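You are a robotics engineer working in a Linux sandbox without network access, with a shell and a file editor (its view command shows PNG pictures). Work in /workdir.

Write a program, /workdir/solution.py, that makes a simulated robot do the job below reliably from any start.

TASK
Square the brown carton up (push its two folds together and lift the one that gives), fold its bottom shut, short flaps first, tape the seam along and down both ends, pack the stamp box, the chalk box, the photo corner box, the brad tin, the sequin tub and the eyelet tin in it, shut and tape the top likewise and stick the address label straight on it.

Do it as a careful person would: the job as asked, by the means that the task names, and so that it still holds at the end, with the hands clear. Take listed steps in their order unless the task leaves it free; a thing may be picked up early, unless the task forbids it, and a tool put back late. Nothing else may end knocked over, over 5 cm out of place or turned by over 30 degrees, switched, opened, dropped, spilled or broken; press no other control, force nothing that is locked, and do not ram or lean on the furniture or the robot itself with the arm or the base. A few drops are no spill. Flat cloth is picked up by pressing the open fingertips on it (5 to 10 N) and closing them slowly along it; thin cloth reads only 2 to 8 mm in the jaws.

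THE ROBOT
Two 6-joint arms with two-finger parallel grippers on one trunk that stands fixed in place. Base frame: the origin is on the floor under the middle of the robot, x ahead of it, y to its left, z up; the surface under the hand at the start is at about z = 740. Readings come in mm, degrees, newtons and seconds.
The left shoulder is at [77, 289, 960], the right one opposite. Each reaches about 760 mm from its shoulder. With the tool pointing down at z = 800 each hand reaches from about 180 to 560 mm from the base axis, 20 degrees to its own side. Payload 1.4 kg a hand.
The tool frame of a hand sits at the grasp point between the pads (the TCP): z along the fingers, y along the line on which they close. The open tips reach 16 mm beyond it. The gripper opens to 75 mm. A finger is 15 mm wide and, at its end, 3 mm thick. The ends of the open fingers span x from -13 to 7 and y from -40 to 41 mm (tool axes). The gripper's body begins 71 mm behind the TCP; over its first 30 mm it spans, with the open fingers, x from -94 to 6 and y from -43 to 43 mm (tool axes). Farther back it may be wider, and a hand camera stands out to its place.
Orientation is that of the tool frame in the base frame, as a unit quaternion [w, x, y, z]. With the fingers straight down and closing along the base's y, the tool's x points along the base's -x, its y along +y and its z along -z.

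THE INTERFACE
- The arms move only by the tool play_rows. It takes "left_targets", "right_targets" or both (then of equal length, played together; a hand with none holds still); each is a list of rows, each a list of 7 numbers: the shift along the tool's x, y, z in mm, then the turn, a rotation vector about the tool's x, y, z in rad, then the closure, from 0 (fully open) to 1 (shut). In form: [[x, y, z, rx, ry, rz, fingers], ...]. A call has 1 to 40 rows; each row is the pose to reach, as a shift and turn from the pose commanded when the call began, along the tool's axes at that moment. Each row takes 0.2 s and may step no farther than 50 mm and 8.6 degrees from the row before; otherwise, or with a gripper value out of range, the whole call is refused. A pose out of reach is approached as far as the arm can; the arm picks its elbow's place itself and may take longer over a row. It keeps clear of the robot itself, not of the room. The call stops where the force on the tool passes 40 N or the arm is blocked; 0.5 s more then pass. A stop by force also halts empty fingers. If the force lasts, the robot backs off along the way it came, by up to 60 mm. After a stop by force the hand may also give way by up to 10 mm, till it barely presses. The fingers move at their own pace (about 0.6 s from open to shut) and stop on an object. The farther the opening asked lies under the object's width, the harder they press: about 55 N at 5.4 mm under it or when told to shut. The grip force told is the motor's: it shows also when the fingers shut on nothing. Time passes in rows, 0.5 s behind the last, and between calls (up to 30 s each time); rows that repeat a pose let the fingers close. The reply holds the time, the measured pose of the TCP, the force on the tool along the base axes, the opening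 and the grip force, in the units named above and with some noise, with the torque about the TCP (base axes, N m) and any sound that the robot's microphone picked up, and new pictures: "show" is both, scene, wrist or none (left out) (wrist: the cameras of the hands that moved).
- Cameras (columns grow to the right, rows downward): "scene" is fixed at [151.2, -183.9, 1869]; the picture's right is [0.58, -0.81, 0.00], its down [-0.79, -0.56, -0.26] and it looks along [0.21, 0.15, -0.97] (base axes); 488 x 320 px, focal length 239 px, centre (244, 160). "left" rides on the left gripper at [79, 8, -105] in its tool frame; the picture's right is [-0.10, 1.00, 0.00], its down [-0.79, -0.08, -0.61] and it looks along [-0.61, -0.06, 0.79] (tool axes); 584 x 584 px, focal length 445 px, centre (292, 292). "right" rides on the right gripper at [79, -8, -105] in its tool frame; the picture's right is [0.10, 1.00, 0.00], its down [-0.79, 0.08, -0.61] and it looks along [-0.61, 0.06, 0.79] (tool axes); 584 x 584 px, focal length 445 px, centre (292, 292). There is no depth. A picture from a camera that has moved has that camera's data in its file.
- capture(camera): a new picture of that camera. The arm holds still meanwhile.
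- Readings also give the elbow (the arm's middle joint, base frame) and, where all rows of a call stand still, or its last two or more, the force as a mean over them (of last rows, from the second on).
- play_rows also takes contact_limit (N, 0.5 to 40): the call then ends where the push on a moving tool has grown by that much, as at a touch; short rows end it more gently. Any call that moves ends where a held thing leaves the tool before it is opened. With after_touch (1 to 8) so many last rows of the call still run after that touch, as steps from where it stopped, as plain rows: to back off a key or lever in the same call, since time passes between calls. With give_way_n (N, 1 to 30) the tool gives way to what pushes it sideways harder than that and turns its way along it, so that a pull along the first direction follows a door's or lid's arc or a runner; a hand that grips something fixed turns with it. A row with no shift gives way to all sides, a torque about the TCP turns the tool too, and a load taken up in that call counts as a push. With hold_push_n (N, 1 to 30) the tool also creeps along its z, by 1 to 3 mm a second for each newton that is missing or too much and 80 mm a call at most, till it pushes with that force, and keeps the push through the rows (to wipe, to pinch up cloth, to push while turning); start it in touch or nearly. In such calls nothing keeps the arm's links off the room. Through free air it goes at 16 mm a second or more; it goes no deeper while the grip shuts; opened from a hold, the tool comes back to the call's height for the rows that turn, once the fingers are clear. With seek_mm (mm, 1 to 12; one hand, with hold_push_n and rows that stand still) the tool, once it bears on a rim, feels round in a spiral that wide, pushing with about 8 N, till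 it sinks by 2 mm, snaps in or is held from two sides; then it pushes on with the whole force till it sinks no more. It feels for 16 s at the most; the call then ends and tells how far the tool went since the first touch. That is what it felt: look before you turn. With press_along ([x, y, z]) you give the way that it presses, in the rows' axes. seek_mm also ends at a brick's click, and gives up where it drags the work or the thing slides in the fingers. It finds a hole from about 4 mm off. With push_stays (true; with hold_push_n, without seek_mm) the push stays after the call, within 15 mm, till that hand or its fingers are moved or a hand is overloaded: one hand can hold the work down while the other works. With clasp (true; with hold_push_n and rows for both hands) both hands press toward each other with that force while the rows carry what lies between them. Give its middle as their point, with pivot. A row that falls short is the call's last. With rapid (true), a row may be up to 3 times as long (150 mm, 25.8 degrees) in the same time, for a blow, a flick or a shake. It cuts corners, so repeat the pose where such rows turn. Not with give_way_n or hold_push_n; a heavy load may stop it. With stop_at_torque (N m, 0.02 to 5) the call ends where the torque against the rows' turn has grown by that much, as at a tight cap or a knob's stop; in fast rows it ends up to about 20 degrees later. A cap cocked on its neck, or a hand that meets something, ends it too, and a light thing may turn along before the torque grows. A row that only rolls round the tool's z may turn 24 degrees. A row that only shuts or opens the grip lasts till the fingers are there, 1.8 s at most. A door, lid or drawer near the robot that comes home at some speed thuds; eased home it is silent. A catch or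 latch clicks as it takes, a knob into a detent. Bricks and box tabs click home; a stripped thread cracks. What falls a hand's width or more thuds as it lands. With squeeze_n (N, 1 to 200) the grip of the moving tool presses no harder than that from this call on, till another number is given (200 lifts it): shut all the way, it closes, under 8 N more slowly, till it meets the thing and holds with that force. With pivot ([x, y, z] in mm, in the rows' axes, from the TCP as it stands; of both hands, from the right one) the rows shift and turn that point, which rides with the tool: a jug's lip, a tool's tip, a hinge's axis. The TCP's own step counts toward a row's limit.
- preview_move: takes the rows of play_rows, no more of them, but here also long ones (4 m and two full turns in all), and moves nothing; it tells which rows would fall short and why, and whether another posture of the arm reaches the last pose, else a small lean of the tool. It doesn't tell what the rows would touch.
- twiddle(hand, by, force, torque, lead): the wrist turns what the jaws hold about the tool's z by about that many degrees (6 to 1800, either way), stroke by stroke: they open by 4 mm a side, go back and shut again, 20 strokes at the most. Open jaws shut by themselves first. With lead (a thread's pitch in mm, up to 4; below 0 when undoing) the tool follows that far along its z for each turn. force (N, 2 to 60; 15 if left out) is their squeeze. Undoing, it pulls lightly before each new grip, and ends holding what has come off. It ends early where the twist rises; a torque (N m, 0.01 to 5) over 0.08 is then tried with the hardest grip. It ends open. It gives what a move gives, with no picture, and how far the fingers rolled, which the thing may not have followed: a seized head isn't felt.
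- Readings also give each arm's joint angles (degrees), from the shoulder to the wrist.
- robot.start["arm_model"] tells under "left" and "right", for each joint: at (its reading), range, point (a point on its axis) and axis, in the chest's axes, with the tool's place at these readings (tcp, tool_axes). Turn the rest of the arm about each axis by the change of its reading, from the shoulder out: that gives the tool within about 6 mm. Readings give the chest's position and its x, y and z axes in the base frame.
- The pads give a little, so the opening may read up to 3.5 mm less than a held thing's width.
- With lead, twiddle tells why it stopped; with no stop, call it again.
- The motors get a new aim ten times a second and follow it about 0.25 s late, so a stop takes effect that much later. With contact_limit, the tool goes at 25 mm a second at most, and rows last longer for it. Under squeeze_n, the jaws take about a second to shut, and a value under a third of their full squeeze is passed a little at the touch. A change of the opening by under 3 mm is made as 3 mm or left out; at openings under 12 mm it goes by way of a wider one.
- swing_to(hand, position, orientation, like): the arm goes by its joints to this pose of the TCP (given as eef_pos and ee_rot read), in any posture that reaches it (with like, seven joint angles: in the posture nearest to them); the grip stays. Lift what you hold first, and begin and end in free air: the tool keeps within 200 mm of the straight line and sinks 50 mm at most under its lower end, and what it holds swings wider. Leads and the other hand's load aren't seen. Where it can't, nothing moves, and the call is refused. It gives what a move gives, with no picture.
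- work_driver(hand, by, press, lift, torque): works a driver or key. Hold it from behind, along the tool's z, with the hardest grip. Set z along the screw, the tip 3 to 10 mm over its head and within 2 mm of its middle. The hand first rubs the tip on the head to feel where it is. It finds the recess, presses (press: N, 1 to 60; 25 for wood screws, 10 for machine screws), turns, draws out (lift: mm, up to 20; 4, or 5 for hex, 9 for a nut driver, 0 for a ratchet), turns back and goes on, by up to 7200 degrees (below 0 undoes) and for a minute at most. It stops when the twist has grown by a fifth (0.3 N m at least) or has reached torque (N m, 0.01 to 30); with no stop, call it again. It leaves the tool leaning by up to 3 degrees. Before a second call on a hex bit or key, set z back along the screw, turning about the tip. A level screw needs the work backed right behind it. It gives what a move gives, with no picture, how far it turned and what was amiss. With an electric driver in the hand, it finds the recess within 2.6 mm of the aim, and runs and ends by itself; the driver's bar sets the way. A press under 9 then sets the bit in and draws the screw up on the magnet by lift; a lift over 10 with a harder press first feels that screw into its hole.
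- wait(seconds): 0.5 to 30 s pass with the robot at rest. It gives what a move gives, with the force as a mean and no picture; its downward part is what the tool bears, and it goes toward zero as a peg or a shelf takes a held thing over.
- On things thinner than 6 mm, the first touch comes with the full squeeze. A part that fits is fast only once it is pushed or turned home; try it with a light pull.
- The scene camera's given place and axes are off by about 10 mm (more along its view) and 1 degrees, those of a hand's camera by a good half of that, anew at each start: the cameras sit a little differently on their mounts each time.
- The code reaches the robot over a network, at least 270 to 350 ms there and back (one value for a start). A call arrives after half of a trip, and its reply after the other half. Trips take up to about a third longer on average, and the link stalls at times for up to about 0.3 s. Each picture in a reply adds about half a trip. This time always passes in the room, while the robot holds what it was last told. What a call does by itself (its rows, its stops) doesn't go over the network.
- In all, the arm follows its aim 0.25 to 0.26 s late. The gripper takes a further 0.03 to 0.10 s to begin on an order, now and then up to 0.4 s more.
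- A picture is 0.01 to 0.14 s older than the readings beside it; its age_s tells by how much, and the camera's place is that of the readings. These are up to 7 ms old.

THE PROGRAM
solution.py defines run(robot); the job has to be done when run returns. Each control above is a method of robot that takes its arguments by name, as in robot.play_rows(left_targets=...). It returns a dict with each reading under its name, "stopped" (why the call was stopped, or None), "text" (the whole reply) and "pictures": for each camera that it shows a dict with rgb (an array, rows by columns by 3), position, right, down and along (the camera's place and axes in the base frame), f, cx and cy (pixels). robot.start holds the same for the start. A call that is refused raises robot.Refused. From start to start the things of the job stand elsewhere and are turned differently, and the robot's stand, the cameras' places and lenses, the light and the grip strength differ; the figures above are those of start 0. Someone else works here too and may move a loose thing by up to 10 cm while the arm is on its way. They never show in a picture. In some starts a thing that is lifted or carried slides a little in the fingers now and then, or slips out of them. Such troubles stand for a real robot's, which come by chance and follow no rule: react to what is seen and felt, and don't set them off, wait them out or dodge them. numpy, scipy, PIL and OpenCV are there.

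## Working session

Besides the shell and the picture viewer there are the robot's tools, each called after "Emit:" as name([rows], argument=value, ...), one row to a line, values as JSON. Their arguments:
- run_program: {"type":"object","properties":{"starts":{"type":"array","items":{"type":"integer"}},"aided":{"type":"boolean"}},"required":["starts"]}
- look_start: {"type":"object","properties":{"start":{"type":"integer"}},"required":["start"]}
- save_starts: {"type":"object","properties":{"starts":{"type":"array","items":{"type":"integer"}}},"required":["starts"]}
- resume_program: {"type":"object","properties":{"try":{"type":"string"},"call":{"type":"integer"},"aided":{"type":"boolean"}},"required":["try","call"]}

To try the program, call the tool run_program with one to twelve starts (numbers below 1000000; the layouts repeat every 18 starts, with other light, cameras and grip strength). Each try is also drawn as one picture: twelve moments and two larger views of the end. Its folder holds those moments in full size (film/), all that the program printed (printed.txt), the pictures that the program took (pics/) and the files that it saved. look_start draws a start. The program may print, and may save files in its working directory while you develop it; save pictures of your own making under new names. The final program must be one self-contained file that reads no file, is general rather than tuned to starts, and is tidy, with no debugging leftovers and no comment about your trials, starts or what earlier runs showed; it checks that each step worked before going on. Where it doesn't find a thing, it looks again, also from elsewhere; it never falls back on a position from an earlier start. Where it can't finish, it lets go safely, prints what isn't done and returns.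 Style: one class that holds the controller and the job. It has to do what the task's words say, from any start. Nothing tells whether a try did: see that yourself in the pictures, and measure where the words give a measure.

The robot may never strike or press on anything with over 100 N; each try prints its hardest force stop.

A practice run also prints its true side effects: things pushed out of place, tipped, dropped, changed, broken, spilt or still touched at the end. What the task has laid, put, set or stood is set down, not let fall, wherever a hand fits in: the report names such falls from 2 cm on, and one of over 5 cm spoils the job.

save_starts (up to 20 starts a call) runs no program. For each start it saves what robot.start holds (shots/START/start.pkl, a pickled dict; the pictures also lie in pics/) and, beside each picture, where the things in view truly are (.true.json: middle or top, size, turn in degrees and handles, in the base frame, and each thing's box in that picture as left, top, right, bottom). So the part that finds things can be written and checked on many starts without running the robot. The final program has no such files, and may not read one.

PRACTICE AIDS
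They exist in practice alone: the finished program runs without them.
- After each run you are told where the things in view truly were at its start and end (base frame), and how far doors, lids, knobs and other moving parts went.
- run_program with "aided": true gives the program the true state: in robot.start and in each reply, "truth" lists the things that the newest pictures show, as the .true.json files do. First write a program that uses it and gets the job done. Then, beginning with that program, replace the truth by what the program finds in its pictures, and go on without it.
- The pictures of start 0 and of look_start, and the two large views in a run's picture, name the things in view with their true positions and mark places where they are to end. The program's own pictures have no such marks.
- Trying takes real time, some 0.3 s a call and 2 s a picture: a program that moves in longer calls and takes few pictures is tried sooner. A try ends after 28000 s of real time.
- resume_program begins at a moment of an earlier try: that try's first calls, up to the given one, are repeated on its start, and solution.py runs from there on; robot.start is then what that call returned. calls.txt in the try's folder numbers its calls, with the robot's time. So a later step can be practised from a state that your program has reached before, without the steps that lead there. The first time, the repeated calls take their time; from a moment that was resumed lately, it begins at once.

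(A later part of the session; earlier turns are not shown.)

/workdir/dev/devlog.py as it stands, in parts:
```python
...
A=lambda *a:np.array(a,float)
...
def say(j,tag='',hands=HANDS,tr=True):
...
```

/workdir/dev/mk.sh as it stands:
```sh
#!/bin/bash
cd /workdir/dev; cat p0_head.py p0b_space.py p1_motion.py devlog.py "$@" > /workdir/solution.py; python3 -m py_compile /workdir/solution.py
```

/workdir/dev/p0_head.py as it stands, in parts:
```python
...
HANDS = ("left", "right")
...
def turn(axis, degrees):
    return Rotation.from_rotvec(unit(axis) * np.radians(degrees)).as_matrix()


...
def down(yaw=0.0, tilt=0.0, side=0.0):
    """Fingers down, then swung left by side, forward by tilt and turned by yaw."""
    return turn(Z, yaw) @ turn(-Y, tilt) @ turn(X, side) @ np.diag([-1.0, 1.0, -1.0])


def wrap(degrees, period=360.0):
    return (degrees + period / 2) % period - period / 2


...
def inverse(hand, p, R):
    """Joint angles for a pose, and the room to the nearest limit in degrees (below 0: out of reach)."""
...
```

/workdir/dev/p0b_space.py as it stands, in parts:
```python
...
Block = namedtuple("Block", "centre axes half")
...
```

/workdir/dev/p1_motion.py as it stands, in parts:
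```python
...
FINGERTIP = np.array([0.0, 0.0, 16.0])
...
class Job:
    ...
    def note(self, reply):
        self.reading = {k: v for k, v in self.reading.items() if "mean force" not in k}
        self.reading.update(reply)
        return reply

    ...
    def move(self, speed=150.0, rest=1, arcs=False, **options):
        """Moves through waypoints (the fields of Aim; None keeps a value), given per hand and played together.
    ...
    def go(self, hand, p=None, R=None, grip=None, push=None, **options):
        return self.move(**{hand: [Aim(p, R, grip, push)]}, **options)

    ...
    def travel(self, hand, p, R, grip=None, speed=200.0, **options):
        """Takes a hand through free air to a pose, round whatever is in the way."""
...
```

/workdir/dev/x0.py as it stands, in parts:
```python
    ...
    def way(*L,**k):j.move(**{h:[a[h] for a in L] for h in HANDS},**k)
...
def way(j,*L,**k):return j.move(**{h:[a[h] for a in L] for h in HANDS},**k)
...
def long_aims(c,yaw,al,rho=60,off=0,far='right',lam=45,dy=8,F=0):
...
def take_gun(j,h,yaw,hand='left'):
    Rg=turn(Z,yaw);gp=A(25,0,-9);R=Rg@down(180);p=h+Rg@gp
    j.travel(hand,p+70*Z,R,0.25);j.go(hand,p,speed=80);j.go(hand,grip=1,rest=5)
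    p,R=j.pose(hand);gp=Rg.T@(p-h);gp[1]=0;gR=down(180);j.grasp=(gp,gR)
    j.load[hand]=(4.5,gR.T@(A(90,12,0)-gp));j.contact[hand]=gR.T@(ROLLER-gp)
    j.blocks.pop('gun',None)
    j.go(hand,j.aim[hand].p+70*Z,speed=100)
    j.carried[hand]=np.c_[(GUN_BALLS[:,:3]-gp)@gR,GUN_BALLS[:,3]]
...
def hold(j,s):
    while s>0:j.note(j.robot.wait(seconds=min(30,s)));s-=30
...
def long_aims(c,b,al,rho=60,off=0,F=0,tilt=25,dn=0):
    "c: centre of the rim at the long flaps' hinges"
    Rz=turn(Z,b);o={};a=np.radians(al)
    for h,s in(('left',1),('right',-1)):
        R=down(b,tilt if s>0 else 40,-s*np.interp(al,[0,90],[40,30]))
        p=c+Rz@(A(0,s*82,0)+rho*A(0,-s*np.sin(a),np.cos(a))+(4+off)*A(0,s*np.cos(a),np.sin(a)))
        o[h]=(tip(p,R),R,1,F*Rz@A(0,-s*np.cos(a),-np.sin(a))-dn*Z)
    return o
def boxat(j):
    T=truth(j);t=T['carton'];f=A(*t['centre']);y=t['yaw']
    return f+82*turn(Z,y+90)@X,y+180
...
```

```bash
cd /workdir/dev; cat p1_motion.py devlog.py; cat x0.py
```

```text
# A joint comes to rest this far behind its command, and yields to a load like a spring (N mm per rad).
FRICTION_LAG = np.radians([0.35, 1.35, 1.1, 1.05, 1.0, 0.9])
BACKLASH = np.radians([0.15, 0.08, 0.03, 0.1, 0.15, 0.1])
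STIFFNESS = np.array([80.0, 80.0, 80.0, 10.0, 10.0, 10.0]) * 1000
FINGERTIP = np.array([0.0, 0.0, 16.0])
NO_PUSH = np.zeros(3)

# What a hand is told: the TCP's place and axes, the closure, and the force that it is to exert.
Aim = namedtuple("Aim", "p R grip push", defaults=(None,) * 4)


class Trouble(Exception):
    """A step of the job has failed."""


class Job:
    """The controller of both arms and the steps of the job."""

    def __init__(self, robot):
        self.robot = robot
        self.reading = dict(robot.start)
        self.offset = {h: np.zeros(6) for h in HANDS}
        self.lag = {h: np.zeros(6) for h in HANDS}
        self.load = {h: (0.0, np.zeros(3)) for h in HANDS}
        self.contact = {h: FINGERTIP for h in HANDS}
        self.aim = {h: Aim(grip=0.0, push=NO_PUSH) for h in HANDS}
        self.carried = {h: np.zeros((0, 4)) for h in HANDS}
        self.blocks = {"table": Block(np.array([500.0, 0, TABLE - 100]), np.eye(3), np.array([900.0, 1500, 100]))}
        self.random = np.random.default_rng(0)
        self.command = {}
        for hand in HANDS:
            self.resync(hand)

    # ---------------------------------------------------------------- readings

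    def joints(self, hand):
        w, x, y, z = self.reading[hand + "_ee_rot"]
        q = inverse(hand, self.reading[hand + "_eef_pos"], Rotation.from_quat([x, y, z, w]).as_matrix())[0]
        told = np.array(self.reading[hand + "_joint angles"])[[0, 1, 3, 4, 5, 6]] - [0, 0, 90, 0, 90, 0]
        told = np.radians(told * ([-1, 1, 1, 1, 1, -1] if hand == "left" else [1, 1, 1, 1, -1, 1]))
        return q if np.abs(q - told).max() < 0.004 else told

    def slack(self, hand):
        return -BACKLASH * self.lag[hand] / (FRICTION_LAG + BACKLASH)

    def pose(self, hand):
        """Where the tool truly is, as far as the calibration tells."""
        return forward(hand, self.joints(hand) + self.offset[hand] + self.slack(hand))[:2]

    def force(self, hand):
        return np.array(self.reading.get(hand + "_mean force", self.reading[hand + "_wrist_force"]))

    def width(self, hand):
        return self.reading[hand + "_width"]

    def note(self, reply):
        self.reading = {k: v for k, v in self.reading.items() if "mean force" not in k}
        self.reading.update(reply)
        return reply

    # ------------------------------------------------------------------ motion

    def deflection(self, hand, q, push):
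        """How far the joints yield to the held load and to a push at the contact point."""
        p, R, points, axes = forward(hand, q)
        weight, centre = self.load[hand]
        moment = np.cross(p + R @ centre - points, weight * Z) + np.cross(p + R @ self.contact[hand] - points, push)
        return np.sum(moment * axes, axis=1) / STIFFNESS

    def resync(self, hand):
        """Takes the place where the hand has come to rest as its aim, so that the next move starts from there."""
        p, R = self.pose(hand)
        q = inverse(hand, p, R)[0]
        self.aim[hand] = self.aim[hand]._replace(p=p, R=R)
        self.command[hand] = q - self.offset[hand] + self.lag[hand] + self.deflection(hand, q, self.aim[hand].push)

    def play(self, paths, **options):
        """Plays aims, one a row, leading each joint by its friction and its load. True if it ran through."""
        limit = FRICTION_LAG + BACKLASH
        rows = {}
        for hand, path in paths.items():
            lag, before = self.lag[hand], inverse(hand, *self.aim[hand][:2])[0]
            rows[hand] = [(self.command[hand], lag, self.aim[hand])]
            for aim in path:
                q, room = inverse(hand, aim.p, aim.R)
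                if room < -1 or gap_to_blocks(arm_balls(hand, q, hand_balls(aim.grip)), ROBOT_BLOCKS) < 2:
                    raise Trouble(f"the {hand} hand cannot reach {np.round(aim.p)}")
                lag = np.clip(lag + 3 * (q - before), -limit, limit)
                command = q - self.offset[hand] + lag + self.deflection(hand, q, aim.push)
                rows[hand].append((np.clip(command, JOINT_RANGE[:, 0] + 0.01, JOINT_RANGE[:, 1] - 0.01), lag, aim))
                before = q
        rows = self.split_long_rows(rows)
        show = options.pop("show", None)
        count = len(next(iter(rows.values())))
        for first in range(1, count, 40):
            call = dict(options, show=show) if show and first + 40 >= count else dict(options)
            for hand in rows:
                p0, R0 = forward(hand, self.command[hand])[:2]
                call[hand + "_targets"] = []
                for command, _, aim in rows[hand][first:first + 40]:
                    p, R = forward(hand, command)[:2]
                    call[hand + "_targets"].append(np.r_[R0.T @ (p - p0), rotvec(R0.T @ R), aim.grip].tolist())
            reply = self.note(self.robot.play_rows(**call))
            stopped = reply["stopped"] or "out of reach" in reply["text"]
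            for hand in rows:
                played = rows[hand][first - 1:first + 40]
                self.command[hand], self.lag[hand], self.aim[hand] = played[-1]
                if stopped:
                    self.recover_command(hand, played)
            if stopped:
                if "now the measured one" in reply["text"]:
                    for hand in HANDS:
                        self.adopt(hand, self.joints(hand))
                return False
        return True

    def recover_command(self, hand, played):
        """After a stop the command lies on the rows' line, as far along as the tool got."""
        here = forward(hand, self.joints(hand))[:2]
        best = np.inf
        for a, b in zip(played, played[1:]):
            for part in np.linspace(0, 1, 25):
                command = a[0] + part * (b[0] - a[0])
                p, R = forward(hand, command)[:2]
                miss = np.hypot(np.linalg.norm(p - here[0]), angle_between(R, here[1]))
                if miss < best:
                    best, found, self.aim[hand] = miss, command, b[2]
        self.adopt(hand, found)

    def adopt(self, hand, command):
        self.command[hand] = command
        self.aim[hand] = Aim(*self.pose(hand), self.aim[hand].grip, NO_PUSH)
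        lag = command - inverse(hand, *self.aim[hand][:2])[0] + self.offset[hand]
        self.lag[hand] = np.clip(lag, -FRICTION_LAG, FRICTION_LAG)

    @staticmethod
    def split_long_rows(rows):
        split = {hand: [own[0]] for hand, own in rows.items()}
        for i in range(1, len(next(iter(rows.values())))):
            parts = 1
            for hand, own in rows.items():
                (pa, Ra), (pb, Rb) = forward(hand, own[i - 1][0])[:2], forward(hand, own[i][0])[:2]
                parts = max(parts, int(max(np.linalg.norm(pb - pa) / 47, angle_between(Ra, Rb) / 8.1)) + 1)
            for hand, own in rows.items():
                for k in range(1, parts + 1):
                    split[hand].append((own[i - 1][0] + (own[i][0] - own[i - 1][0]) * k / parts, *own[i][1:]))
        return split

    def move(self, speed=150.0, rest=1, arcs=False, **options):
        """Moves through waypoints (the fields of Aim; None keeps a value), given per hand and played together.

        The way between two waypoints is straight, or with arcs straight in the joints' angles.
        """
        ways = {hand: options.pop(hand) for hand in HANDS if hand in options}
        now = {hand: self.aim[hand] for hand in ways}
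        paths = {hand: [] for hand in ways}
        for i in range(max(len(way) for way in ways.values())):
            goal, steps = {}, 1
            for hand, way in ways.items():
                point = Aim(*way[min(i, len(way) - 1)])
                a = now[hand]
                b = goal[hand] = Aim(*(old if new is None else new for old, new in zip(a, point)))
                length = max(np.linalg.norm(b.p - a.p), 5 * angle_between(b.R, a.R) * min(1.0, speed / 100))
                steps = max(steps, int(np.ceil(max(length / (0.2 * speed), np.linalg.norm(b.push - a.push) / 3))))
            for hand in ways:
                a, b = now[hand], goal[hand]
                qa, qb, twist = inverse(hand, a.p, a.R)[0], inverse(hand, b.p, b.R)[0], rotvec(b.R @ a.R.T)
                for part in np.arange(1, steps + 1) / steps:
                    if arcs and part < 1:
                        pose = forward(hand, qa + part * (qb - qa))[:2]
                    else:
                        pose = a.p + part * (b.p - a.p), Rotation.from_rotvec(part * twist).as_matrix() @ a.R
                    paths[hand].append(Aim(*pose, b.grip, a.push + part * (b.push - a.push)))
            now = goal
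        return self.play({hand: path + path[-1:] * rest for hand, path in paths.items()}, **options)

    def go(self, hand, p=None, R=None, grip=None, push=None, **options):
        return self.move(**{hand: [Aim(p, R, grip, push)]}, **options)

    # -------------------------------------------------------------- free space

    def gauge(self, hand, grip=None, ignore=()):
        """A function of a hand's joint angles that tells how clear it is of all things and of the other arm."""
        other = HANDS[hand == "left"]
        theirs = arm_balls(other, inverse(other, *self.aim[other][:2])[0],
                           np.vstack([hand_balls(self.aim[other].grip), self.carried[other]]))
        own = np.vstack([hand_balls(self.aim[hand].grip if grip is None else grip), self.carried[hand]])
        blocks = [block for name, block in self.blocks.items() if name not in ignore] + ROBOT_BLOCKS

        def gap(q):
            balls = arm_balls(hand, q, own)
            return min(gap_to_blocks(balls, blocks), gap_between(balls, theirs))
        return gap

    def clearance(self, hand, p, R, grip=None, ignore=()):
        """The room around a pose in mm; below 0 where it touches something or is out of reach."""
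        q, room = inverse(hand, p, R)
        return min(self.gauge(hand, grip, ignore)(q), 4 * room)

    def travel(self, hand, p, R, grip=None, speed=200.0, **options):
        """Takes a hand through free air to a pose, round whatever is in the way."""
        grip = self.aim[hand].grip if grip is None else grip
        start, (goal, room) = inverse(hand, *self.aim[hand][:2])[0], inverse(hand, p, R)
        if room < 0:
            raise Trouble(f"the {hand} hand cannot reach {np.round(p)}")
        way = find_way(start, goal, self.gauge(hand, min(grip, self.aim[hand].grip)), self.random)
        if way is None:
            raise Trouble(f"the {hand} hand finds no way to {np.round(p)}")
        aims = [Aim(*forward(hand, q)[:2], grip, NO_PUSH) for q in way[1:]]
        return self.move(**{hand: aims}, speed=speed, arcs=True, **options)

import pickle, time, traceback
np.set_printoptions(precision=1,suppress=True,linewidth=170)
A=lambda *a:np.array(a,float)
class Logged:
    "dev only: records calls"
    def __init__(s,robot):
        s.r=robot;s.start=robot.start;s.Refused=robot.Refused;s.log=[('start',{},robot.start)];s.n=0;s.states={}
    def __getattr__(s,name):
        f=getattr(s.r,name)
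        def call(**kw):
            s.snap()
            r=f(**kw);s.n+=1;s.log.append((name,kw,r))
            ex=[l for l in r['text'].split('\n') if not (l.startswith('stops so far') or l.startswith(('time','left_','right_','chest','left joints','right joints','pictures')))]
            if ex and name!='capture':print('  TEXT',s.n,' | '.join(ex)[:200])
            return r
        return call
    def snap(s):
        d={k:v for k,v in s.j.__dict__.items() if k not in('robot','reading','extra')}
        d['aim']={h:tuple(a) for h,a in d['aim'].items()};d['blocks']={h:tuple(a) for h,a in d['blocks'].items()}
        s.states[s.key()]=pickle.dumps(d)
    def key(s):
        r=s.j.reading;return (round(r['time'],1),)+tuple(np.round(r['left_eef_pos']))+tuple(np.round(r['right_eef_pos']))
    def save(s,extra=None):
        s.snap();pickle.dump(s.states,open('states.pkl','wb'))
        pickle.dump(dict(log=s.log,extra=extra),open('log.pkl','wb'))
def truth(j): return {t['name'].replace('brown carton ','').replace('brown ',''):t for t in j.reading.get('truth',[])}
def say(j,tag='',hands=HANDS,tr=True):
    o=f"[{j.robot.n} {tag}] t={j.reading['time']:.0f}"
    for h in hands:
        p,R=j.pose(h);cp,cR=j.aim[h][:2]
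        o+=f" | {h[0]} p{p.round()} e{p-cp} er{angle_between(R,cR):.1f} F{j.force(h).round()} w{j.width(h):.0f}"
    T=truth(j)
    if tr and T:
        ab=lambda n:''.join(w[0] for w in n.replace('bottom','B').replace('top','T').replace('wall','W').replace(' flap','').split())
        o+='\n      '+' '.join(f"{ab(n)}:{t['now']:.0f}" for n,t in sorted(T.items()) if 'now' in t)
        if 'carton' in T:t=T['carton'];o+=f" carton{t['centre']} y{t['yaw']} t{t['tilt']}"
    print(o)
def run(robot):
    robot=Logged(robot);j=Job(robot)
    robot.j=j;j.resumed=False
    if robot.start['time']>0:
        import glob
        k=np.array(robot.key());best=(9,None)
        for f in sorted(glob.glob('/workdir/runs/*/states.pkl'))[::-1]:
            for kk,v in pickle.load(open(f,'rb')).items():
                d=np.abs(np.array(kk)-k).max()
                if d<best[0]:best=(d,v,f)
            if best[0]<0.3:break
        if best[1] is None:print('NO STATE')
        else:
            j.__dict__.update(pickle.loads(best[1]));j.aim={h:Aim(*a) for h,a in j.aim.items()};j.blocks={h:Block(*a) for h,a in j.blocks.items()};print('state',best[0],best[2]);j.resumed=True
    try: experiment(j)
    except Exception: print('\n'.join(l for l in traceback.format_exc().split('\n') if not l.startswith('    '))[-600:])
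    robot.save(getattr(j,'extra',None))
def cal10(j):
    j.offset={'left':np.radians([0.4,0.66,-0.85,0.89,-0.43,-0.42]),'right':np.radians([0.47,-0.54,1.,-0.93,-1.44,1.53])}
    for h in HANDS:j.resync(h)
def walls(j):
    T=truth(j);o=[]
    for n in('left wall','right wall','back wall'):
        if n in T:o.append(f"{n[0]}{T[n]['now']} z{T[n]['centre'][2]}")
    return ' '.join(o)
def tip(p,R): return p-R@FINGERTIP
def TH(j):
    T=truth(j)
    return [T[n]['now'] for n in('left wall','right wall') if n in T][0] if 'back wall' not in T else 180-T['back wall']['now']
def boxpose(j):
    "centre and u axis from truth"
    T=truth(j);c=T['carton'];f=A(*c['centre'])
    if 'back wall' in T:
        b=A(*T['back wall']['centre']);ctr=(f+b)/2
    elif 'left wall' in T and 'right wall' in T:ctr=(A(*T['left wall']['centre'])+A(*T['right wall']['centre']))/2
    else:ctr=None
    return ctr,c['yaw'],c['tilt']
def clasp_axes(hand,phi,gam=25):
    s=1 if hand=='left' else -1
    z=A(np.sin(np.radians(gam)),-s*np.cos(np.radians(gam)),0)
    return turn(Y,phi)@frame(z,y=s*Z)
def cone(s,gam,phi): return turn(Y,phi-90)@turn(X,-s*(90-gam))@down()
def flip(j,c0,yaw0,c1,yaw1,size0,size1,off,sense=1,F=7,half=116):
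    "size = (half extent along x, half height) before; off = contact offset (x,z)"
    phi0=26 if sense>0 else 108
    def aims(a,c,yaw,out,F):
        Rz=turn(Z,yaw);o={}
        for h,s in(('left',1),('right',-1)):
            R=Rz@cone(s,54,phi0+sense*a*82/90)
            p=c+Rz@(turn(Y,sense*a)@A(off[0],0,off[1])+A(0,s*(half+out),0))
            o[h]=(tip(p,R),R,1,-s*F*Rz[:,1])
        return o
    def way(*L,**k):j.move(**{h:[a[h] for a in L] for h in HANDS},**k)
    for h in HANDS:j.contact[h]=FINGERTIP
    j.blocks['box']=Block(c0,turn(Z,yaw0),A(size1,114,size0))
    for h,a in aims(0,c0,yaw0,25,0).items():j.travel(h,*a[:3])
    way(aims(0,c0,yaw0,6,0),speed=100)
    way(aims(0,c0,yaw0,-1,F),speed=40,show='scene');say(j,'clasped')
    L=[]
    for a in(0,15,30,45,60,75,90):
        r=np.radians(a);c=c0+(c1-c0)*a/90;c[2]=741+size0*np.cos(r)+size1*np.sin(r)+(25 if a<80 else 12)
        L.append(aims(a,c,yaw0+(yaw1-yaw0)*a/90,-1,F))
    way(*L[:4],speed=100,show='scene');say(j,'half');way(*L[4:],speed=100,show='scene');say(j,'turned')
    way(aims(90,c1+6*Z,yaw1,-1,F),speed=40,show='scene');say(j,'down')
    way(aims(90,c1+6*Z,yaw1,0,F/3),aims(90,c1+6*Z,yaw1,6,0),speed=20)
    way(aims(90,c1+5*Z,yaw1,20,0),speed=100,show='scene');say(j,'free')
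    j.blocks['box']=Block(c1,turn(Z,yaw1),A(size0,114,size1))
def world10(j):
    j.blocks['feeder']=Block(A(571,-358,777),np.eye(3),A(85,62,40))
    j.blocks['items']=Block(A(450,-330,760),np.eye(3),A(200,150,20))
    j.blocks['gun']=Block(A(350,545,770),np.eye(3),A(65,155,30))
    j.blocks['tin']=Block(A(592,478,755),np.eye(3),A(25,25,15))
    j.blocks['leaflet']=Block(A(730,120,850),turn(Y,25),A(40,160,140))
def lean(side,tilt=0): return turn(X,side)@down(0,tilt)
def short_aims(c,yaw,al,rho=58,off=0,lam=None):
    "c: centre of the rim at the short flaps' hinges"
    Rz=turn(Z,yaw);o={};a=np.radians(al)
    for h,s in(('left',1),('right',-1)):
        l=np.radians(np.interp(al,[0,90,150],[50,35,22]) if lam is None else lam)
        R=Rz@frame(A(0.1,-s*np.sin(l),-np.cos(l)),x=s*Y)
        p=c+Rz@(A(0,s*110,0)+rho*A(0,-s*np.sin(a),np.cos(a))+(7+off)*A(0,s*np.cos(a),np.sin(a)))
        o[h]=(tip(p,R),R,1,NO_PUSH)
    return o
def way(j,*L,**k):return j.move(**{h:[a[h] for a in L] for h in HANDS},**k)
def flaps(j,end='bottom'):
    T=truth(j);return {n[0]:T[f'{n} {end} flap']['now'] for n in('left','right','front','back') if f'{n} {end} flap' in T}
def long_aims(c,yaw,al,rho=60,off=0,far='right',lam=45,dy=8,F=0):
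    "c: centre of the rim at the long flaps' hinges"
    Rz=turn(Z,yaw);o={};a=np.radians(al);l=np.radians(lam)
    for h,s in(('left',1),('right',-1)):
        k=1 if h==far else -1
        R=Rz@frame(A(0.1 if k>0 else 0.35,-s*np.sin(l),-np.cos(l)),x=s*Y)
        p=c+Rz@(A(k*80,s*dy,0)+rho*A(-k*np.sin(a),0,np.cos(a))+(8+off)*A(k*np.cos(a),0,np.sin(a)))
        o[h]=(tip(p,R),R,1,-F*Z)
    return o
def park(j):
    R=down(0)
    j.go('left',A(345,305,850),R,0.2,arcs=True)
    j.go('left',A(345,305,762),speed=80);j.go('left',grip=1,rest=4)
    j.load['left']=(4.5,A(-100,15,-5))
    j.move(left=[(A(345,305,790),),(A(330,450,790),down(90))],speed=120)
    j.load['left']=(0,A(-100,15,-5))
    j.go('left',A(330,450,762),speed=60,rest=1);j.go('left',grip=0.1,rest=3);j.go('left',A(330,450,860))
ROLLER=A(235,-32.5,0)
def gun_axes(beta,psi):
    s=turn(Z,beta)@X;c,sn=np.cos(np.radians(psi)),np.sin(np.radians(psi))
    gx=c*s+sn*Z;gy=sn*s-c*Z
    return np.column_stack([gx,gy,np.cross(gx,gy)])
def gun_aim(j,roller,beta,psi,push=NO_PUSH):
    Rg=gun_axes(beta,psi);gp,gR=j.grasp
    return (roller+Rg@(gp-ROLLER),Rg@gR,1,push)
def roller_at(j,hand='left'):
    p,R=j.pose(hand);gp,gR=j.grasp
    return p+R@gR.T@(ROLLER-gp)
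GUN_BALLS=np.array([(x,0,0,20) for x in(-45,-15,15,45)]+[(130+30*np.cos(a),25.5+30*np.sin(a),z,27) for a in np.arange(8)*np.pi/4 for z in(-8,8)]+[(x,y,z,r) for x,y,r in((235,-32.5,14),(222,-15,11),(205,-12,18)) for z in(-17,0,17)],float)
def take_gun(j,h,yaw,hand='left'):
    Rg=turn(Z,yaw);gp=A(25,0,-9);R=Rg@down(180);p=h+Rg@gp
    j.travel(hand,p+70*Z,R,0.25);j.go(hand,p,speed=80);j.go(hand,grip=1,rest=5)
    p,R=j.pose(hand);gp=Rg.T@(p-h);gp[1]=0;gR=down(180);j.grasp=(gp,gR)
    j.load[hand]=(4.5,gR.T@(A(90,12,0)-gp));j.contact[hand]=gR.T@(ROLLER-gp)
    j.blocks.pop('gun',None)
    j.go(hand,j.aim[hand].p+70*Z,speed=100)
    j.carried[hand]=np.c_[(GUN_BALLS[:,:3]-gp)@gR,GUN_BALLS[:,3]]
def look_pose(hand,target,dist,az,el):
    a=turn(Z,az)@A(np.cos(np.radians(el)),0,-np.sin(np.radians(el)))
    R=down(az,90-el-37.6+10);return target-dist*a-R@A(79,0,-105),R
def gsay(j,tag):
    g=truth(j).get('red tape gun');a=j.aim['left'];gp,gR=j.grasp
    r=roller_at(j);print(f"[{j.robot.n} {tag}] roller{r.round()} e{r-(a.p+a.R@gR.T@(ROLLER-gp))} F{j.force('left').round()} w{j.width('left'):.0f}",(g['centre'],g['yaw'],g['tilt'],g['foot_top_z']) if g else '',[ (t['name'],t['centre']) for t in j.reading.get('truth',[]) if 'tape' in t['name'] and 'gun' not in t['name']])
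def hold(j,s):
    while s>0:j.note(j.robot.wait(seconds=min(30,s)));s-=30
def swivel(j,c0,b0,c1,b1,phi=33,F=7,half=115,height=132):
    def aims(c,b,out,F):
        Rz=turn(Z,b-90);o={}
        for h,s in(('left',1),('right',-1)):
            R=Rz@cone(s,54,phi if s>0 else 70);o[h]=(tip(c+Rz@A(0,s*(half+out),0),R),R,1,-s*F*Rz[:,1])
        return o
    for h in HANDS:j.contact[h]=FINGERTIP
    for h,a in aims(c0,b0,25,0).items():j.travel(h,*a[:3])
    way(j,aims(c0,b0,6,0),speed=100);way(j,aims(c0,b0,-1,F),speed=40)
    way(j,*[aims(c0+(c1-c0)*t+14*Z,b0+(b1-b0)*t,-1,F) for t in np.linspace(0,1,7)],speed=80,show='scene');say(j,'swivelled')
    way(j,aims(c1+4*Z,b1,-1,F),speed=40)
    way(j,aims(c1+4*Z,b1,0,F/3),aims(c1+4*Z,b1,6,0),speed=20)
    way(j,aims(c1+4*Z,b1,22,0),speed=100,show='scene');say(j,'free')
    j.blocks['box']=Block(A(c1[0],c1[1],741+height),turn(Z,b1),A(114,86,height))
def long_aims(c,b,al,rho=60,off=0,F=0,tilt=25,dn=0):
    "c: centre of the rim at the long flaps' hinges"
    Rz=turn(Z,b);o={};a=np.radians(al)
    for h,s in(('left',1),('right',-1)):
        R=down(b,tilt if s>0 else 40,-s*np.interp(al,[0,90],[40,30]))
        p=c+Rz@(A(0,s*82,0)+rho*A(0,-s*np.sin(a),np.cos(a))+(4+off)*A(0,s*np.cos(a),np.sin(a)))
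        o[h]=(tip(p,R),R,1,F*Rz@A(0,-s*np.cos(a),-np.sin(a))-dn*Z)
    return o
def boxat(j):
    T=truth(j);t=T['carton'];f=A(*t['centre']);y=t['yaw']
    return f+82*turn(Z,y+90)@X,y+180
def taping(j,c,b):
    s=turn(Z,b)@X;n=turn(Z,b)@Y
    def G(ds,dz,psi,Fs=0,Fz=0):return gun_aim(j,c+ds*s+dz*Z,b,psi,Fs*s+Fz*Z)
    def rep(tag):
        T=truth(j);a=j.aim['left'];gp,gR=j.grasp;r=roller_at(j);e=r-(a.p+a.R@gR.T@(ROLLER-gp));F=j.force('left')
        print(f"[{j.robot.n} {tag}] s{(r-c)@s:.0f} n{(r-c)@n:.0f} z{r[2]-c[2]:.0f} e {e@s:.0f} {e[2]:.0f} F {F@s:.0f} {F[2]:.0f} RFz {j.force('right')[2]:.0f} gap {j.clearance('left',*a[:2],ignore=['box']):.0f}",*flaps(j).values(),*((T['carton']['centre'],T['carton']['yaw'],T['carton']['tilt']) if 'carton' in T else ''),[k for k in T if 'tape' in k and 'gun' not in k])
    return s,n,G,rep
def pinch_aim(c,b,grip,back=0,tilt=50,side=-1):
    R=down(b,tilt);return (c+turn(Z,b)@A(-90,side*82,50)-back*R[:,2],R,grip,NO_PUSH)
def drag(j,c0,b0,c1,b1,hand='right',side=-1):
    j.travel(hand,*pinch_aim(c0,b0,.2,60,side=side)[:3])
    j.move(**{hand:[pinch_aim(c0,b0,.2,side=side)]},speed=80);j.go(hand,grip=1,rest=4,show='scene');say(j,'pinched',(hand,))
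    j.move(**{hand:[pinch_aim(c0+(c1-c0)*t,b0+(b1-b0)*t,1,side=side) for t in np.linspace(0,1,9)[1:]]},speed=70,rest=2,show='scene');say(j,'dragged',(hand,))
    j.go(hand,grip=.4,rest=3);j.move(**{hand:[pinch_aim(c1,b1,.4,60,side=side)]},speed=100,show='scene');say(j,'free',(hand,))
def fold_long(j,c,b):
    S=lambda a,**k:long_aims(c,b,a,rho=68,**k)
    for h in HANDS:j.contact[h]=FINGERTIP
    for h,a in S(0,off=25).items():j.travel(h,*a[:3])
    way(j,S(0,off=0),S(5,F=4,dn=1),speed=30)
    way(j,*[S(a,F=F,dn=2.5) for a,F in((12,7),(20,7),(30,6.3),(45,5),(60,4.5),(75,4.5),(90,4.5))],speed=40,rest=2,show='scene');say(j,'long')
    hold(j,10)
    way(j,S(70,F=3),S(45),S(30),speed=60,show='scene');say(j,'rest')
    n=turn(Z,b)@Y
    j.move(**{h:[(j.aim[h].p+k*30*n+70*Z,)] for h,k in(('left',1),('right',-1))},speed=100)
```

```bash
cd /workdir/dev; for f in e9.py e11.py e15.py e20.py e24.py lib.py film.py sc.py tile.py; do echo "#### $f"; cat $f; done
```

```text
#### e9.py
def lean(side,tilt=0): return turn(X,side)@down(0,tilt)
def experiment(j):
    c=truth(j)['carton'];x=c['centre'][0];yl=c['centre'][1]+110;yh=yl-220
    sk=-np.radians(c['yaw']+90)
    xl=x+110*sk;xr=x-270*sk
    G=60;S=17;fp=A(0,-G/2,16);j.contact['right']=fp
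    def lp(F,s=-45,dy=0,z=742,dn=2): R=lean(s);return (tip(A(xl,yl+2-F*.3+dy,z),R),R,1,A(0,-F,-dn))
    def rp(th,F,dn=0,out=0,up=0):
        R=lean(S,min(25,th/3.));t=np.radians(th);e=np.arctan2(160*np.sin(t),220+160*np.cos(t))
        top=745+160*np.sin(t)+4;z=max(top-G*np.sin(np.radians(S))-1+3*np.sin(np.radians(min(25,th/3))),742)
        y=yh-160*np.cos(t)-max(4*np.sin(t),(4+(top-4-z)*-np.cos(t))/max(np.sin(t),.3) if th>76 else 0)
        return (A(xl+(xr-xl)*max(0,1-th/45),y-out+.2*F,z+up)-R@fp,R,1-G/75,F*A(0,np.cos(e),-np.sin(e))-dn*Z)
    j.move(left=[lp(0,dy=10,z=790,dn=0)],right=[rp(2,0,0,12,50)])
    j.move(left=[lp(0,dy=4)],right=[rp(2,0,0,10)],speed=60)
    F=20
    j.move(left=[lp(F)],right=[rp(2,F)],speed=40,rest=1);say(j,str(F))
    j.move(right=[rp(8,F),rp(13,18),rp(18,12)],left=[lp(F),lp(18),lp(12)],speed=25,rest=1,show='scene');say(j,'18')
    if TH(j)<8:return
    j.move(right=[rp(24,9),rp(30,6),rp(45,4),rp(60,3),rp(75,3),rp(90,3,2)],left=[lp(9),lp(6),lp(4),lp(3)],speed=60,rest=1,show='scene');say(j,'90')
    j.move(left=[lp(2,-35,0,762,0)],speed=40)
    yl-=120;yh-=120
    j.move(left=[lp(4,-35,0,762,0)],right=[rp(90,3,0)],speed=60,show='scene');say(j,'slid')
    j.move(right=[rp(98,3,7)],speed=40)
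    j.move(left=[lp(0,-35,40,770,0),lp(0,-35,170,860,0)],speed=100,show='scene');say(j,'left away')
    for th in(115,132,145):
        j.move(right=[rp(th-8,2,6),rp(th,1,6)],speed=50,show='scene');say(j,str(th))
    j.move(right=[rp(130,0,3),rp(115,0,1),rp(100,0),rp(85,0),rp(85,0,0,20,20)],speed=50,show='scene');say(j,'released')
#### e11.py
def experiment(j):
    world10(j)
    flip(j,A(421,12,825),1,A(395,10,872),0,84,131,(-25,3))
    print(boxpose(j))
#### e15.py
def hold(j,s):
    while s>0:j.note(j.robot.wait(seconds=min(30,s)));s-=30
def experiment(j):
    c=A(394,10,920);yaw=1
    S=lambda a,**k:short_aims(c,yaw,a,**k)
    for al,t in((152,20),(152,40)):
        way(j,*[S(a) for a in np.linspace(80,al,7)],speed=80,rest=2,show='scene');say(j,str(al));hold(j,t)
        way(j,*[S(a) for a in np.linspace(al,75,5)],speed=80,show='scene');print('   rest',flaps(j))
    c=A(394,10,924)
    j.move(**{h:[(j.aim[h].p+A(0,s*40,90),)] for h,s in(('left',1),('right',-1))},speed=100)
    j.blocks['box']=Block(A(394,10,872),turn(Z,yaw),A(86,114,132))
    for h,a in long_aims(c,yaw,0,off=28).items():j.travel(h,*a[:3])
    S=lambda a,**k:long_aims(c,yaw,a,**k)
    way(j,S(0,off=5),speed=60,show='scene');say(j,'0')
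    way(j,S(15),S(30),speed=60,show='scene');say(j,'30')
    if flaps(j).get('f',20)<10:return
    last=30
    for al,t in((92,0),(92,30),(92,120)):
        way(j,*[S(a) for a in np.linspace(last,al,7)],S(al,F=1.5),speed=80,rest=2,show='scene');say(j,str(al));hold(j,t)
        last=25
        way(j,*[S(a) for a in np.linspace(al,last,5)],speed=80,rest=3,show='scene');print('   rest',flaps(j))
#### e20.py
def experiment(j):
    c,b=A(412.5,62.5,926),32
    s,n,G,rep=taping(j,c,b)
    R=down(b+44,53);H=lambda dz,F,g=0:(tip(c+72*s+dz*Z,R),R,g,-F*Z)
    j.travel('right',*H(70,0)[:3])
    j.move(right=[H(40,2),H(20,7),H(10,9),H(4,11,0.3)],speed=60,rest=4,show='scene');rep('holder')
    c,b=boxat(j);c[2]=926;b=wrap(b);print(c,b);s,n,G,rep=taping(j,c,b)
    j.move(left=[G(-143,-60,-66),G(-130,-60,-66),G(-126,-60,-66,4)],speed=40,rest=4,show='scene');rep('wall')
    j.move(left=[G(-126,-15,-68,3),G(-126,0,-70,1),G(-124,15,-72)],speed=30,rest=2,show='scene');rep('up')
    j.move(left=[G(-100,16,-76)],speed=30,rest=2,show='scene');rep('over')
    j.move(left=[G(-100,12,-80,0,-9),G(-80,12,-85,0,-9)],speed=30,rest=2,show='scene');rep('top')
    j.move(right=[H(4,5,.3),H(10,0,.3),H(40,0,.3)],speed=60,rest=2,show='scene');rep('holder off')
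    j.travel('right',*look_pose('right',c+10*s,300,80,30),0,show='both')
    for s1,psi in((-20,-105),(40,-125),(100,-145)):
        j.move(left=[G(s1,12,psi,0,-9)],speed=40,rest=2,show='scene');rep('top')
    j.note(j.robot.capture(camera='right'))
#### e24.py
def experiment(j):
    j.note(j.robot.capture(camera='scene'));c,b=boxat(j);c[2]=924;b=wrap(b);print(c,b,j.blocks['box']);say(j)
    j.blocks['box']=Block(A(c[0],c[1],873),turn(Z,b),A(114,86,132))
    j.move(**{h:[(j.aim[h].p+k*110*Y+30*Z,)] for h,k in(('left',1),('right',-1))},speed=100)
    j.travel('left',A(300,330,1000),down(0,20),0)
    drag(j,c,b,A(430,110,924),25)
    c,b=boxat(j);c[2]=924;b=wrap(b);print(c,b)
    j.blocks['box']=Block(A(c[0],c[1],873),turn(Z,b),A(114,86,132))
    fold_long(j,c,b)
    j.blocks['box']=Block(A(c[0],c[1],858),turn(Z,b),A(114,86,117))
    j.blocks['gun']=Block(A(313,552,770),np.eye(3),A(65,155,30))
    j.travel('right',A(400,-220,1000),down(60,50),0)
    take_gun(j,A(332,459,769),91)
#### lib.py
import pickle,glob
src=''.join(open('/workdir/dev/'+f).read() for f in('p0_head.py','p0b_space.py','p1_motion.py','devlog.py','x0.py'))
exec(src)
class FakeRobot:
    def __init__(s,start):s.start=start
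def state(run,idx=-1):
    d=glob.glob(f'/workdir/runs/{run}*')[0]
    log=pickle.load(open(d+'/log.pkl','rb'))['log'];S=pickle.load(open(d+'/states.pkl','rb'))
    r=dict(log[0][2])
    for l in (log[:idx+1] if idx>=0 else log):r.update(l[2])
    j=Job(FakeRobot(r));k=(round(r['time'],1),)+tuple(np.round(r['left_eef_pos']))+tuple(np.round(r['right_eef_pos']))
    j.__dict__.update(pickle.loads(S[k]));j.aim={h:Aim(*a) for h,a in j.aim.items()};j.blocks={h:Block(*a) for h,a in j.blocks.items()}
    return j
#### film.py
import cv2,numpy as np,sys,glob
# film.py run x0 x1 y0 y1 idx...
run=sys.argv[1];x0,x1,y0,y1=map(float,sys.argv[2:6]);F=sorted(glob.glob(f'/workdir/runs/{run}*/film/*.png'));L=[]
for i in sys.argv[6:]:
    im=cv2.imread(F[int(i)]);h,w=im.shape[:2]
    c=im[int(h*y0):int(h*y1),int(w*x0):int(w*x1)];c=cv2.resize(c,None,fx=480/c.shape[1],fy=480/c.shape[1],interpolation=cv2.INTER_CUBIC)
    cv2.putText(c,F[int(i)].split('/')[-1][:-4],(3,14),0,0.5,(0,0,255),1);L.append(c)
while len(L)%3:L.append(L[0]*0)
cv2.imwrite('/workdir/v/a.png',np.vstack([np.hstack(L[i:i+3]) for i in range(0,len(L),3)]))
#### sc.py
import cv2,glob,numpy as np,sys
# sc.py run x0 x1 y0 y1 [first last]: crops of the scene pictures
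run=sys.argv[1];x0,x1,y0,y1=map(int,sys.argv[2:6]);F=sorted(glob.glob(f'/workdir/runs/{run}*/pics/*_scene.png'))
if len(sys.argv)>6:F=[F[int(i)] for i in sys.argv[6:]]
k=400/(x1-x0);L=[]
for f in F:
    c=cv2.resize(cv2.imread(f)[y0:y1,x0:x1],None,fx=k,fy=k,interpolation=cv2.INTER_CUBIC);cv2.putText(c,f.split('/')[-1][:3],(3,14),0,0.5,(0,0,255),1);L.append(c)
n=3 if len(L)in(3,5,6,9) else 4
while len(L)%n:L.append(L[0]*0)
cv2.imwrite('/workdir/v/a.png',np.vstack([np.hstack(L[i:i+n]) for i in range(0,len(L),n)]))
#### tile.py
import sys,cv2,numpy as np
# tile.py out cols scale files...  (wrist pictures are turned upright)
out,cols,sc=sys.argv[1],int(sys.argv[2]),float(sys.argv[3]);ims=[]
for f in sys.argv[4:]:
    im=cv2.imread(f)
    if ('left' in f or 'right' in f) and im.shape[0]==584: im=im[::-1,::-1].copy()
    im=cv2.resize(im,None,fx=sc,fy=sc,interpolation=cv2.INTER_CUBIC if sc>1 else cv2.INTER_AREA)
    cv2.putText(im,f.split('/')[-1][:-4],(3,14),0,0.5,(0,0,255),1);ims.append(im)
H=max(i.shape[0] for i in ims);W=max(i.shape[1] for i in ims)
ims=[cv2.copyMakeBorder(i,0,H-i.shape[0],0,W-i.shape[1],0) for i in ims]
while len(ims)%cols:ims.append(np.zeros_like(ims[0]))
cv2.imwrite(out,np.vstack([np.hstack(ims[i:i+cols]) for i in range(0,len(ims),cols)]))
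```

View /workdir/start0/pics/000_scene.png

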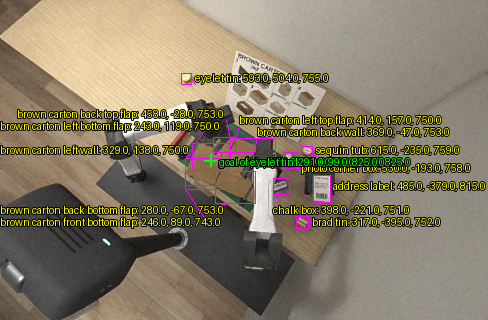

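```bash
cd /workdir/dev; cat >> x0.py <<'EOF'
def crease_aim(c,b,side,al,s,tilt,grip,back=0,dn=0,rho=55):
    Rz=turn(Z,b);Q=turn(X,side*al);R=Rz@Q@down(0,tilt)
    return (c+Rz@(A(s,side*82,0)+Q@A(0,0,rho))-back*R[:,2],R,grip,-dn*Z)
def crease(j,hand,c,b,side,s,tilt,top,rho=55):
    C=lambda al,g,**k:crease_aim(c,b,side,al,s,tilt,g,rho=rho,**k)
    j.contact[hand]=A(0,0,0)
    j.travel(hand,*C(0,.3,back=60)[:3])
    j.move(**{hand:[C(0,.3)]},speed=80);j.go(hand,grip=1,rest=4)
    j.move(**{hand:[C(0,1,dn=5)]},speed=60)
    for a in np.arange(15,top+1,15):
        j.move(**{hand:[C(a-7,1,dn=5),C(a,1,dn=5)]},speed=60,rest=2,show='scene');say(j,f'crease{a}',(hand,));print('    M',j.reading[hand+'_moment'])
    j.move(**{hand:[C(top*.7,1,dn=3),C(top*.4,1)]},speed=60)
    j.go(hand,grip=.5,rest=3);j.move(**{hand:[C(top*.4,.5,back=60)]},speed=100,show='scene');say(j,'free',(hand,))
def fold_long(j,c,b,first=10):
    S=lambda a,**k:long_aims(c,b,a,rho=66,**k)
    for h in HANDS:j.contact[h]=FINGERTIP
    for h,a in S(first,off=25).items():j.travel(h,*a[:3])
    way(j,S(first,off=0),S(25,F=2),S(40,F=4),speed=40,show='scene');say(j,'40')
    way(j,*[S(a,F=F) for a,F in((50,4.5),(60,4.5),(75,4.5),(90,4.5))],speed=40,rest=2,show='scene');say(j,'long')
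    hold(j,10)
    way(j,S(70,F=3),S(45),S(30),speed=60,show='scene');say(j,'rest')
    n=turn(Z,b)@Y
    j.move(**{h:[(j.aim[h].p+k*30*n+70*Z,)] for h,k in(('left',1),('right',-1))},speed=100)
EOF
cat > e25.py <<'EOF'
def experiment(j):
    j.note(j.robot.capture(camera='scene'));c,b=boxat(j);c[2]=924;b=wrap(b);print(c,b)
    j.blocks['box']=Block(A(c[0],c[1],873),turn(Z,b),A(114,86,132))
    crease(j,'right',c,b,-1,-90,50,45)
    j.travel('right',A(400,-150,1030),down(30,50),1)
    c,b=boxat(j);c[2]=924;b=wrap(b)
    crease(j,'left',c,b,1,-30,30,45)
    c,b=boxat(j);c[2]=924;b=wrap(b)
    fold_long(j,c,b)
    j.blocks['box']=Block(A(c[0],c[1],858),turn(Z,b),A(114,86,117))
    j.blocks['gun']=Block(A(313,552,770),np.eye(3),A(65,155,30))
    j.travel('right',A(400,-220,1000),down(60,50),0)
    take_gun(j,A(332,459,769),91)
EOF
./mk.sh x0.py e25.py; cat > /tmp/t.py <<'EOF'
exec(open('/workdir/dev/lib.py').read())
c,b=A(421,112,924),26
for h,side,s,t in(('right',-1,-90,50),('left',1,-30,30),('left',1,-90,30),('right',1,-90,50),('right',1,-100,70),('right',-1,-100,70)):
    print(h,side,s,t,[round(inverse(h,*crease_aim(c,b,side,a,s,t,1)[:2])[1]) for a in(0,15,30,45,60,75,90)])
EOF
python3 /tmp/t.py
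```

```text
right -1 -90 50 [63, 56, 43, 31, 19, 9, 2]
left 1 -30 30 [32, 16, -2, -23, -52, -63, -74]
left 1 -90 30 [26, 10, -6, -24, -43, -65, -74]
right 1 -90 50 [45, 66, 63, 52, 43, 26, 1]
right 1 -100 70 [44, 52, 47, 39, 31, 13, -5]
right -1 -100 70 [40, 43, 42, 34, 27, 23, 10]
```

```bash
cd /workdir/dev; sed -i "s/crease(j,'left',c,b,1,-30,30,45)/crease(j,'right',c,b,1,-95,55,45)/; s/    j.travel('right',A(400,-150,1030),down(30,50),1)//; s/-1,-90,50,45/-1,-95,55,45/" e25.py; ./mk.sh x0.py e25.py
```

```text
(no output)
```

Emit:
resume_program(try="066_start10", call=63, aided=true)

```text
start 10: the program ran to its end; ended at 332 s after 33 calls; force stops 0; side effects: swap gun is still touched; picture: runs/067_start10/film.png
truly, at the start (base frame, mm): brown carton middle [425.0, 120.0, 743.0], turned -90.0 degrees; stamp box middle [292.0, -210.0, 756.0], turned -115.0 degrees; brown carton inside top [380.0, 120.0, 825.0], turned -90.0 degrees; chalk box middle [455.0, -221.0, 752.0], turned 52.0 degrees; photo corner box middle [447.0, -447.0, 757.0], turned -46.0 degrees; brad tin middle [598.0, -246.0, 752.0], turned -57.0 degrees; sequin tub middle [318.0, -399.0, 759.0], turned -71.0 degrees; eyelet tin middle [584.0, 459.0, 755.0], turned -74.0 degrees; address label middle [545.0, -358.0, 815.0], turned -90.0 degrees; brown carton left bottom flap middle [338.0, 150.0, 750.0], turned to 0.0 degrees (shut 90.0, open 0.0); brown carton front bottom flap middle [334.0, 120.0, 743.0], turned to 0.0 degrees (shut 90.0, open 0.0); brown carton left wall middle [425.0, 150.0, 750.0], turned to 2.0 degrees (shut 90.0, open 0.0); brown carton back bottom flap middle [334.0, -40.0, 753.0], turned to 0.0 degrees (shut 90.0, open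 0.0); brown carton back wall middle [425.0, -40.0, 753.0], turned to 178.0 degrees (shut 90.0, open 0.0); brown carton left top flap middle [512.0, 150.0, 750.0], turned to 0.0 degrees (shut 90.0, open 0.0); brown carton front top flap middle [516.0, 120.0, 743.0], turned to 0.0 degrees (shut 90.0, open 0.0)
truly, at the end (base frame, mm): brown carton middle [383.0, 184.0, 873.0], turned -152.0 degrees; stamp box middle [292.0, -210.0, 756.0], turned -115.0 degrees; brown carton inside top [421.0, 112.0, 918.0], turned -152.0 degrees; photo corner box middle [447.0, -447.0, 757.0], turned -46.0 degrees; sequin tub middle [318.0, -399.0, 759.0], turned -71.0 degrees; eyelet tin middle [592.0, 478.0, 755.0], turned -83.0 degrees; red tape gun middle [313.0, 554.0, 835.0], turned 91.0 degrees; brown carton back wall middle [456.0, 37.0, 873.0], turned to 91.7 degrees (shut 90.0, open 0.0); brown carton back bottom flap middle [440.0, 66.0, 948.0], turned to 53.2 degrees (shut 90.0, open 0.0); brown carton front top flap middle [383.0, 185.0, 782.0], turned to -0.7 degrees (shut 90.0, open 0.0); brown carton right bottom flap middle [357.0, 77.0, 921.0], turned to 88.6 degrees (shut 90.0, open 0.0); brown carton right wall middle [320.0, 58.0, 873.0], turned to 88.3 degrees (shut 90.0, open 0.0); brown carton back top flap middle [455.0, 39.0, 782.0], turned to 2.2 degrees (shut 90.0, open 0.0); brown carton front bottom flap middle [398.0, 155.0, 948.0], turned to 53.2 degrees (shut 90.0, open 0.0); brown carton right top flap middle [320.0, 59.0, 786.0], turned to 0.0 degrees (shut 90.0, open 0.0); brown carton left top flap middle [517.0, 163.0, 786.0], turned to 1.0 degrees (shut 90.0, open 0.0)
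truly, parts that move: brown carton left bottom flap turns from 90 (shut) to 0 (open) degrees: 0 at the start, 0 to 90 on the way, 89.3 at the end; brown carton front bottom flap turns from 90 (shut) to 0 (open) degrees: 0 at the start, -1.4 to 90.3 on the way, 53.2 at the end; brown carton left wall turns from 90 (shut) to 0 (open) degrees: 2 at the start, 2 to 89.1 on the way, 88.3 at the end; brown carton back bottom flap turns from 90 (shut) to 0 (open) degrees: 0 at the start, -0.2 to 90.3 on the way, 53.2 at the end; brown carton back wall turns from 90 (shut) to 0 (open) degrees: 178 at the start, 90.9 to 178 on the way, 91.7 at the end; brown carton left top flap turns from 90 (shut) to 0 (open) degrees: 0 at the start, 0 to 1.1 on the way, 1 at the end; brown carton front top flap turns from 90 (shut) to 0 (open) degrees: 0 at the start, -4 to 2.5 on the way, -0.7 at the end; brown carton right bottom flap turns from 90 (shut) to 0 (open) degrees: 87.5 at the start, 87.4 to 90 on the way, 88.6 at the end
state 1.0 /workdir/runs/066_start10/states.pkl
[420.9 112.3 924. ] 26.0
[6 crease15] t=254 | r p[365.  10. 972.] e[-0.6  0.4 -5.5] er1.5 F[-2. -7.  2.] w3
      bB:15 bT:-0 bW:92 fB:-0 fT:1 lB:89 lW:88 rB:87 rT:0 rW:88 carton[383.0, 189.0, 873.0] y-153.0 t90
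    M [0.44, 0.15, 0.03]
[7 crease30] t=256 | r p[358.  22. 967.] e[-1.3  0.7 -4.7] er1.2 F[-1. -7.  3.] w3
      bB:30 bT:-0 bW:92 fB:-0 fT:2 lB:89 lW:88 rB:88 rT:0 rW:88 carton[382.0, 190.0, 873.0] y-153.0 t90
    M [0.33, 0.23, 0.01]
[8 crease45] t=258 | r p[353.  32. 959.] e[-1.  -0.1 -3.8] er1.1 F[-1. -7.  4.] w3
      bB:45 bT:-0 bW:92 fB:-0 fT:2 lB:89 lW:88 rB:88 rT:0 rW:88 carton[382.0, 191.0, 873.0] y-153.0 t90
    M [0.25, 0.19, 0.05]
[11 free] t=265 | r p[ 316.    1. 1008.] e[ 0.7  0.6 -0.7] er0.7 F[4. 4. 0.] w38
      bB:20 bT:0 bW:92 fB:-0 fT:1 lB:89 lW:88 rB:88 rT:0 rW:88 carton[383.0, 187.0, 873.0] y-153.0 t90
[16 crease15] t=275 | r p[304. 129. 973.] e[-0.8 -2.6 -4.2] er1.3 F[2. 8. 6.] w3
      bB:20 bT:2 bW:92 fB:12 fT:-0 lB:89 lW:88 rB:88 rT:0 rW:88 carton[384.0, 183.0, 874.0] y-153.0 t90
    M [-0.46, -0.11, -0.05]
[17 crease30] t=278 | r p[309. 116. 968.] e[-1.6 -3.1 -3.6] er1.5 F[2. 7. 6.] w3
      bB:20 bT:3 bW:91 fB:27 fT:-0 lB:89 lW:89 rB:88 rT:0 rW:89 carton[384.0, 181.0, 873.0] y-153.0 t90
    M [-0.41, -0.13, -0.03]
[18 crease45] t=280 | r p[313. 106. 960.] e[-2.7 -3.1 -2.7] er1.0 F[1. 5. 5.] w3
      bB:20 bT:3 bW:91 fB:43 fT:-0 lB:89 lW:89 rB:88 rT:0 rW:89 carton[384.0, 180.0, 873.0] y-153.0 t90
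    M [-0.34, -0.06, -0.09]
[21 free] t=287 | r p[ 268.   97. 1011.] e[0.8 0.2 2.3] er0.5 F[4. 6. 0.] w38
      bB:20 bT:1 bW:92 fB:16 fT:1 lB:89 lW:88 rB:87 rT:0 rW:88 carton[381.0, 187.0, 873.0] y-152.0 t90
[24 40] t=297 | l p[385. 158. 982.] e[-4.8  0.2 -6.5] er1.5 F[-10.   6.  -1.] w0 | r p[435.  59. 981.] e[-1.9 -5.8 -6.3] er1.9 F[ 7. -1.  4.] w0
      bB:40 bT:1 bW:92 fB:40 fT:1 lB:89 lW:88 rB:88 rT:0 rW:88 carton[381.0, 187.0, 873.0] y-152.0 t90
[25 long] t=301 | l p[398. 133. 940.] e[-4.6 -0.1 -0.6] er1.0 F[-3.  3. 11.] w0 | r p[423.  92. 940.] e[0.2 2.7 1.8] er0.7 F[ 1. -0.  9.] w0
      bB:90 bT:6 bW:92 fB:90 fT:-3 lB:90 lW:88 rB:90 rT:0 rW:88 carton[384.0, 181.0, 873.0] y-152.0 t90
[27 rest] t=314 | l p[386. 166. 997.] e[ 0.5 -1.2  2.4] er0.6 F[ 7. -3.  2.] w0 | r p[443.  56. 989.] e[ 1.8 -0.4 -4.1] er0.4 F[-2.  0. -4.] w0
      bB:53 bT:2 bW:92 fB:53 fT:-1 lB:89 lW:88 rB:89 rT:0 rW:88 carton[383.0, 184.0, 873.0] y-152.0 t90
```

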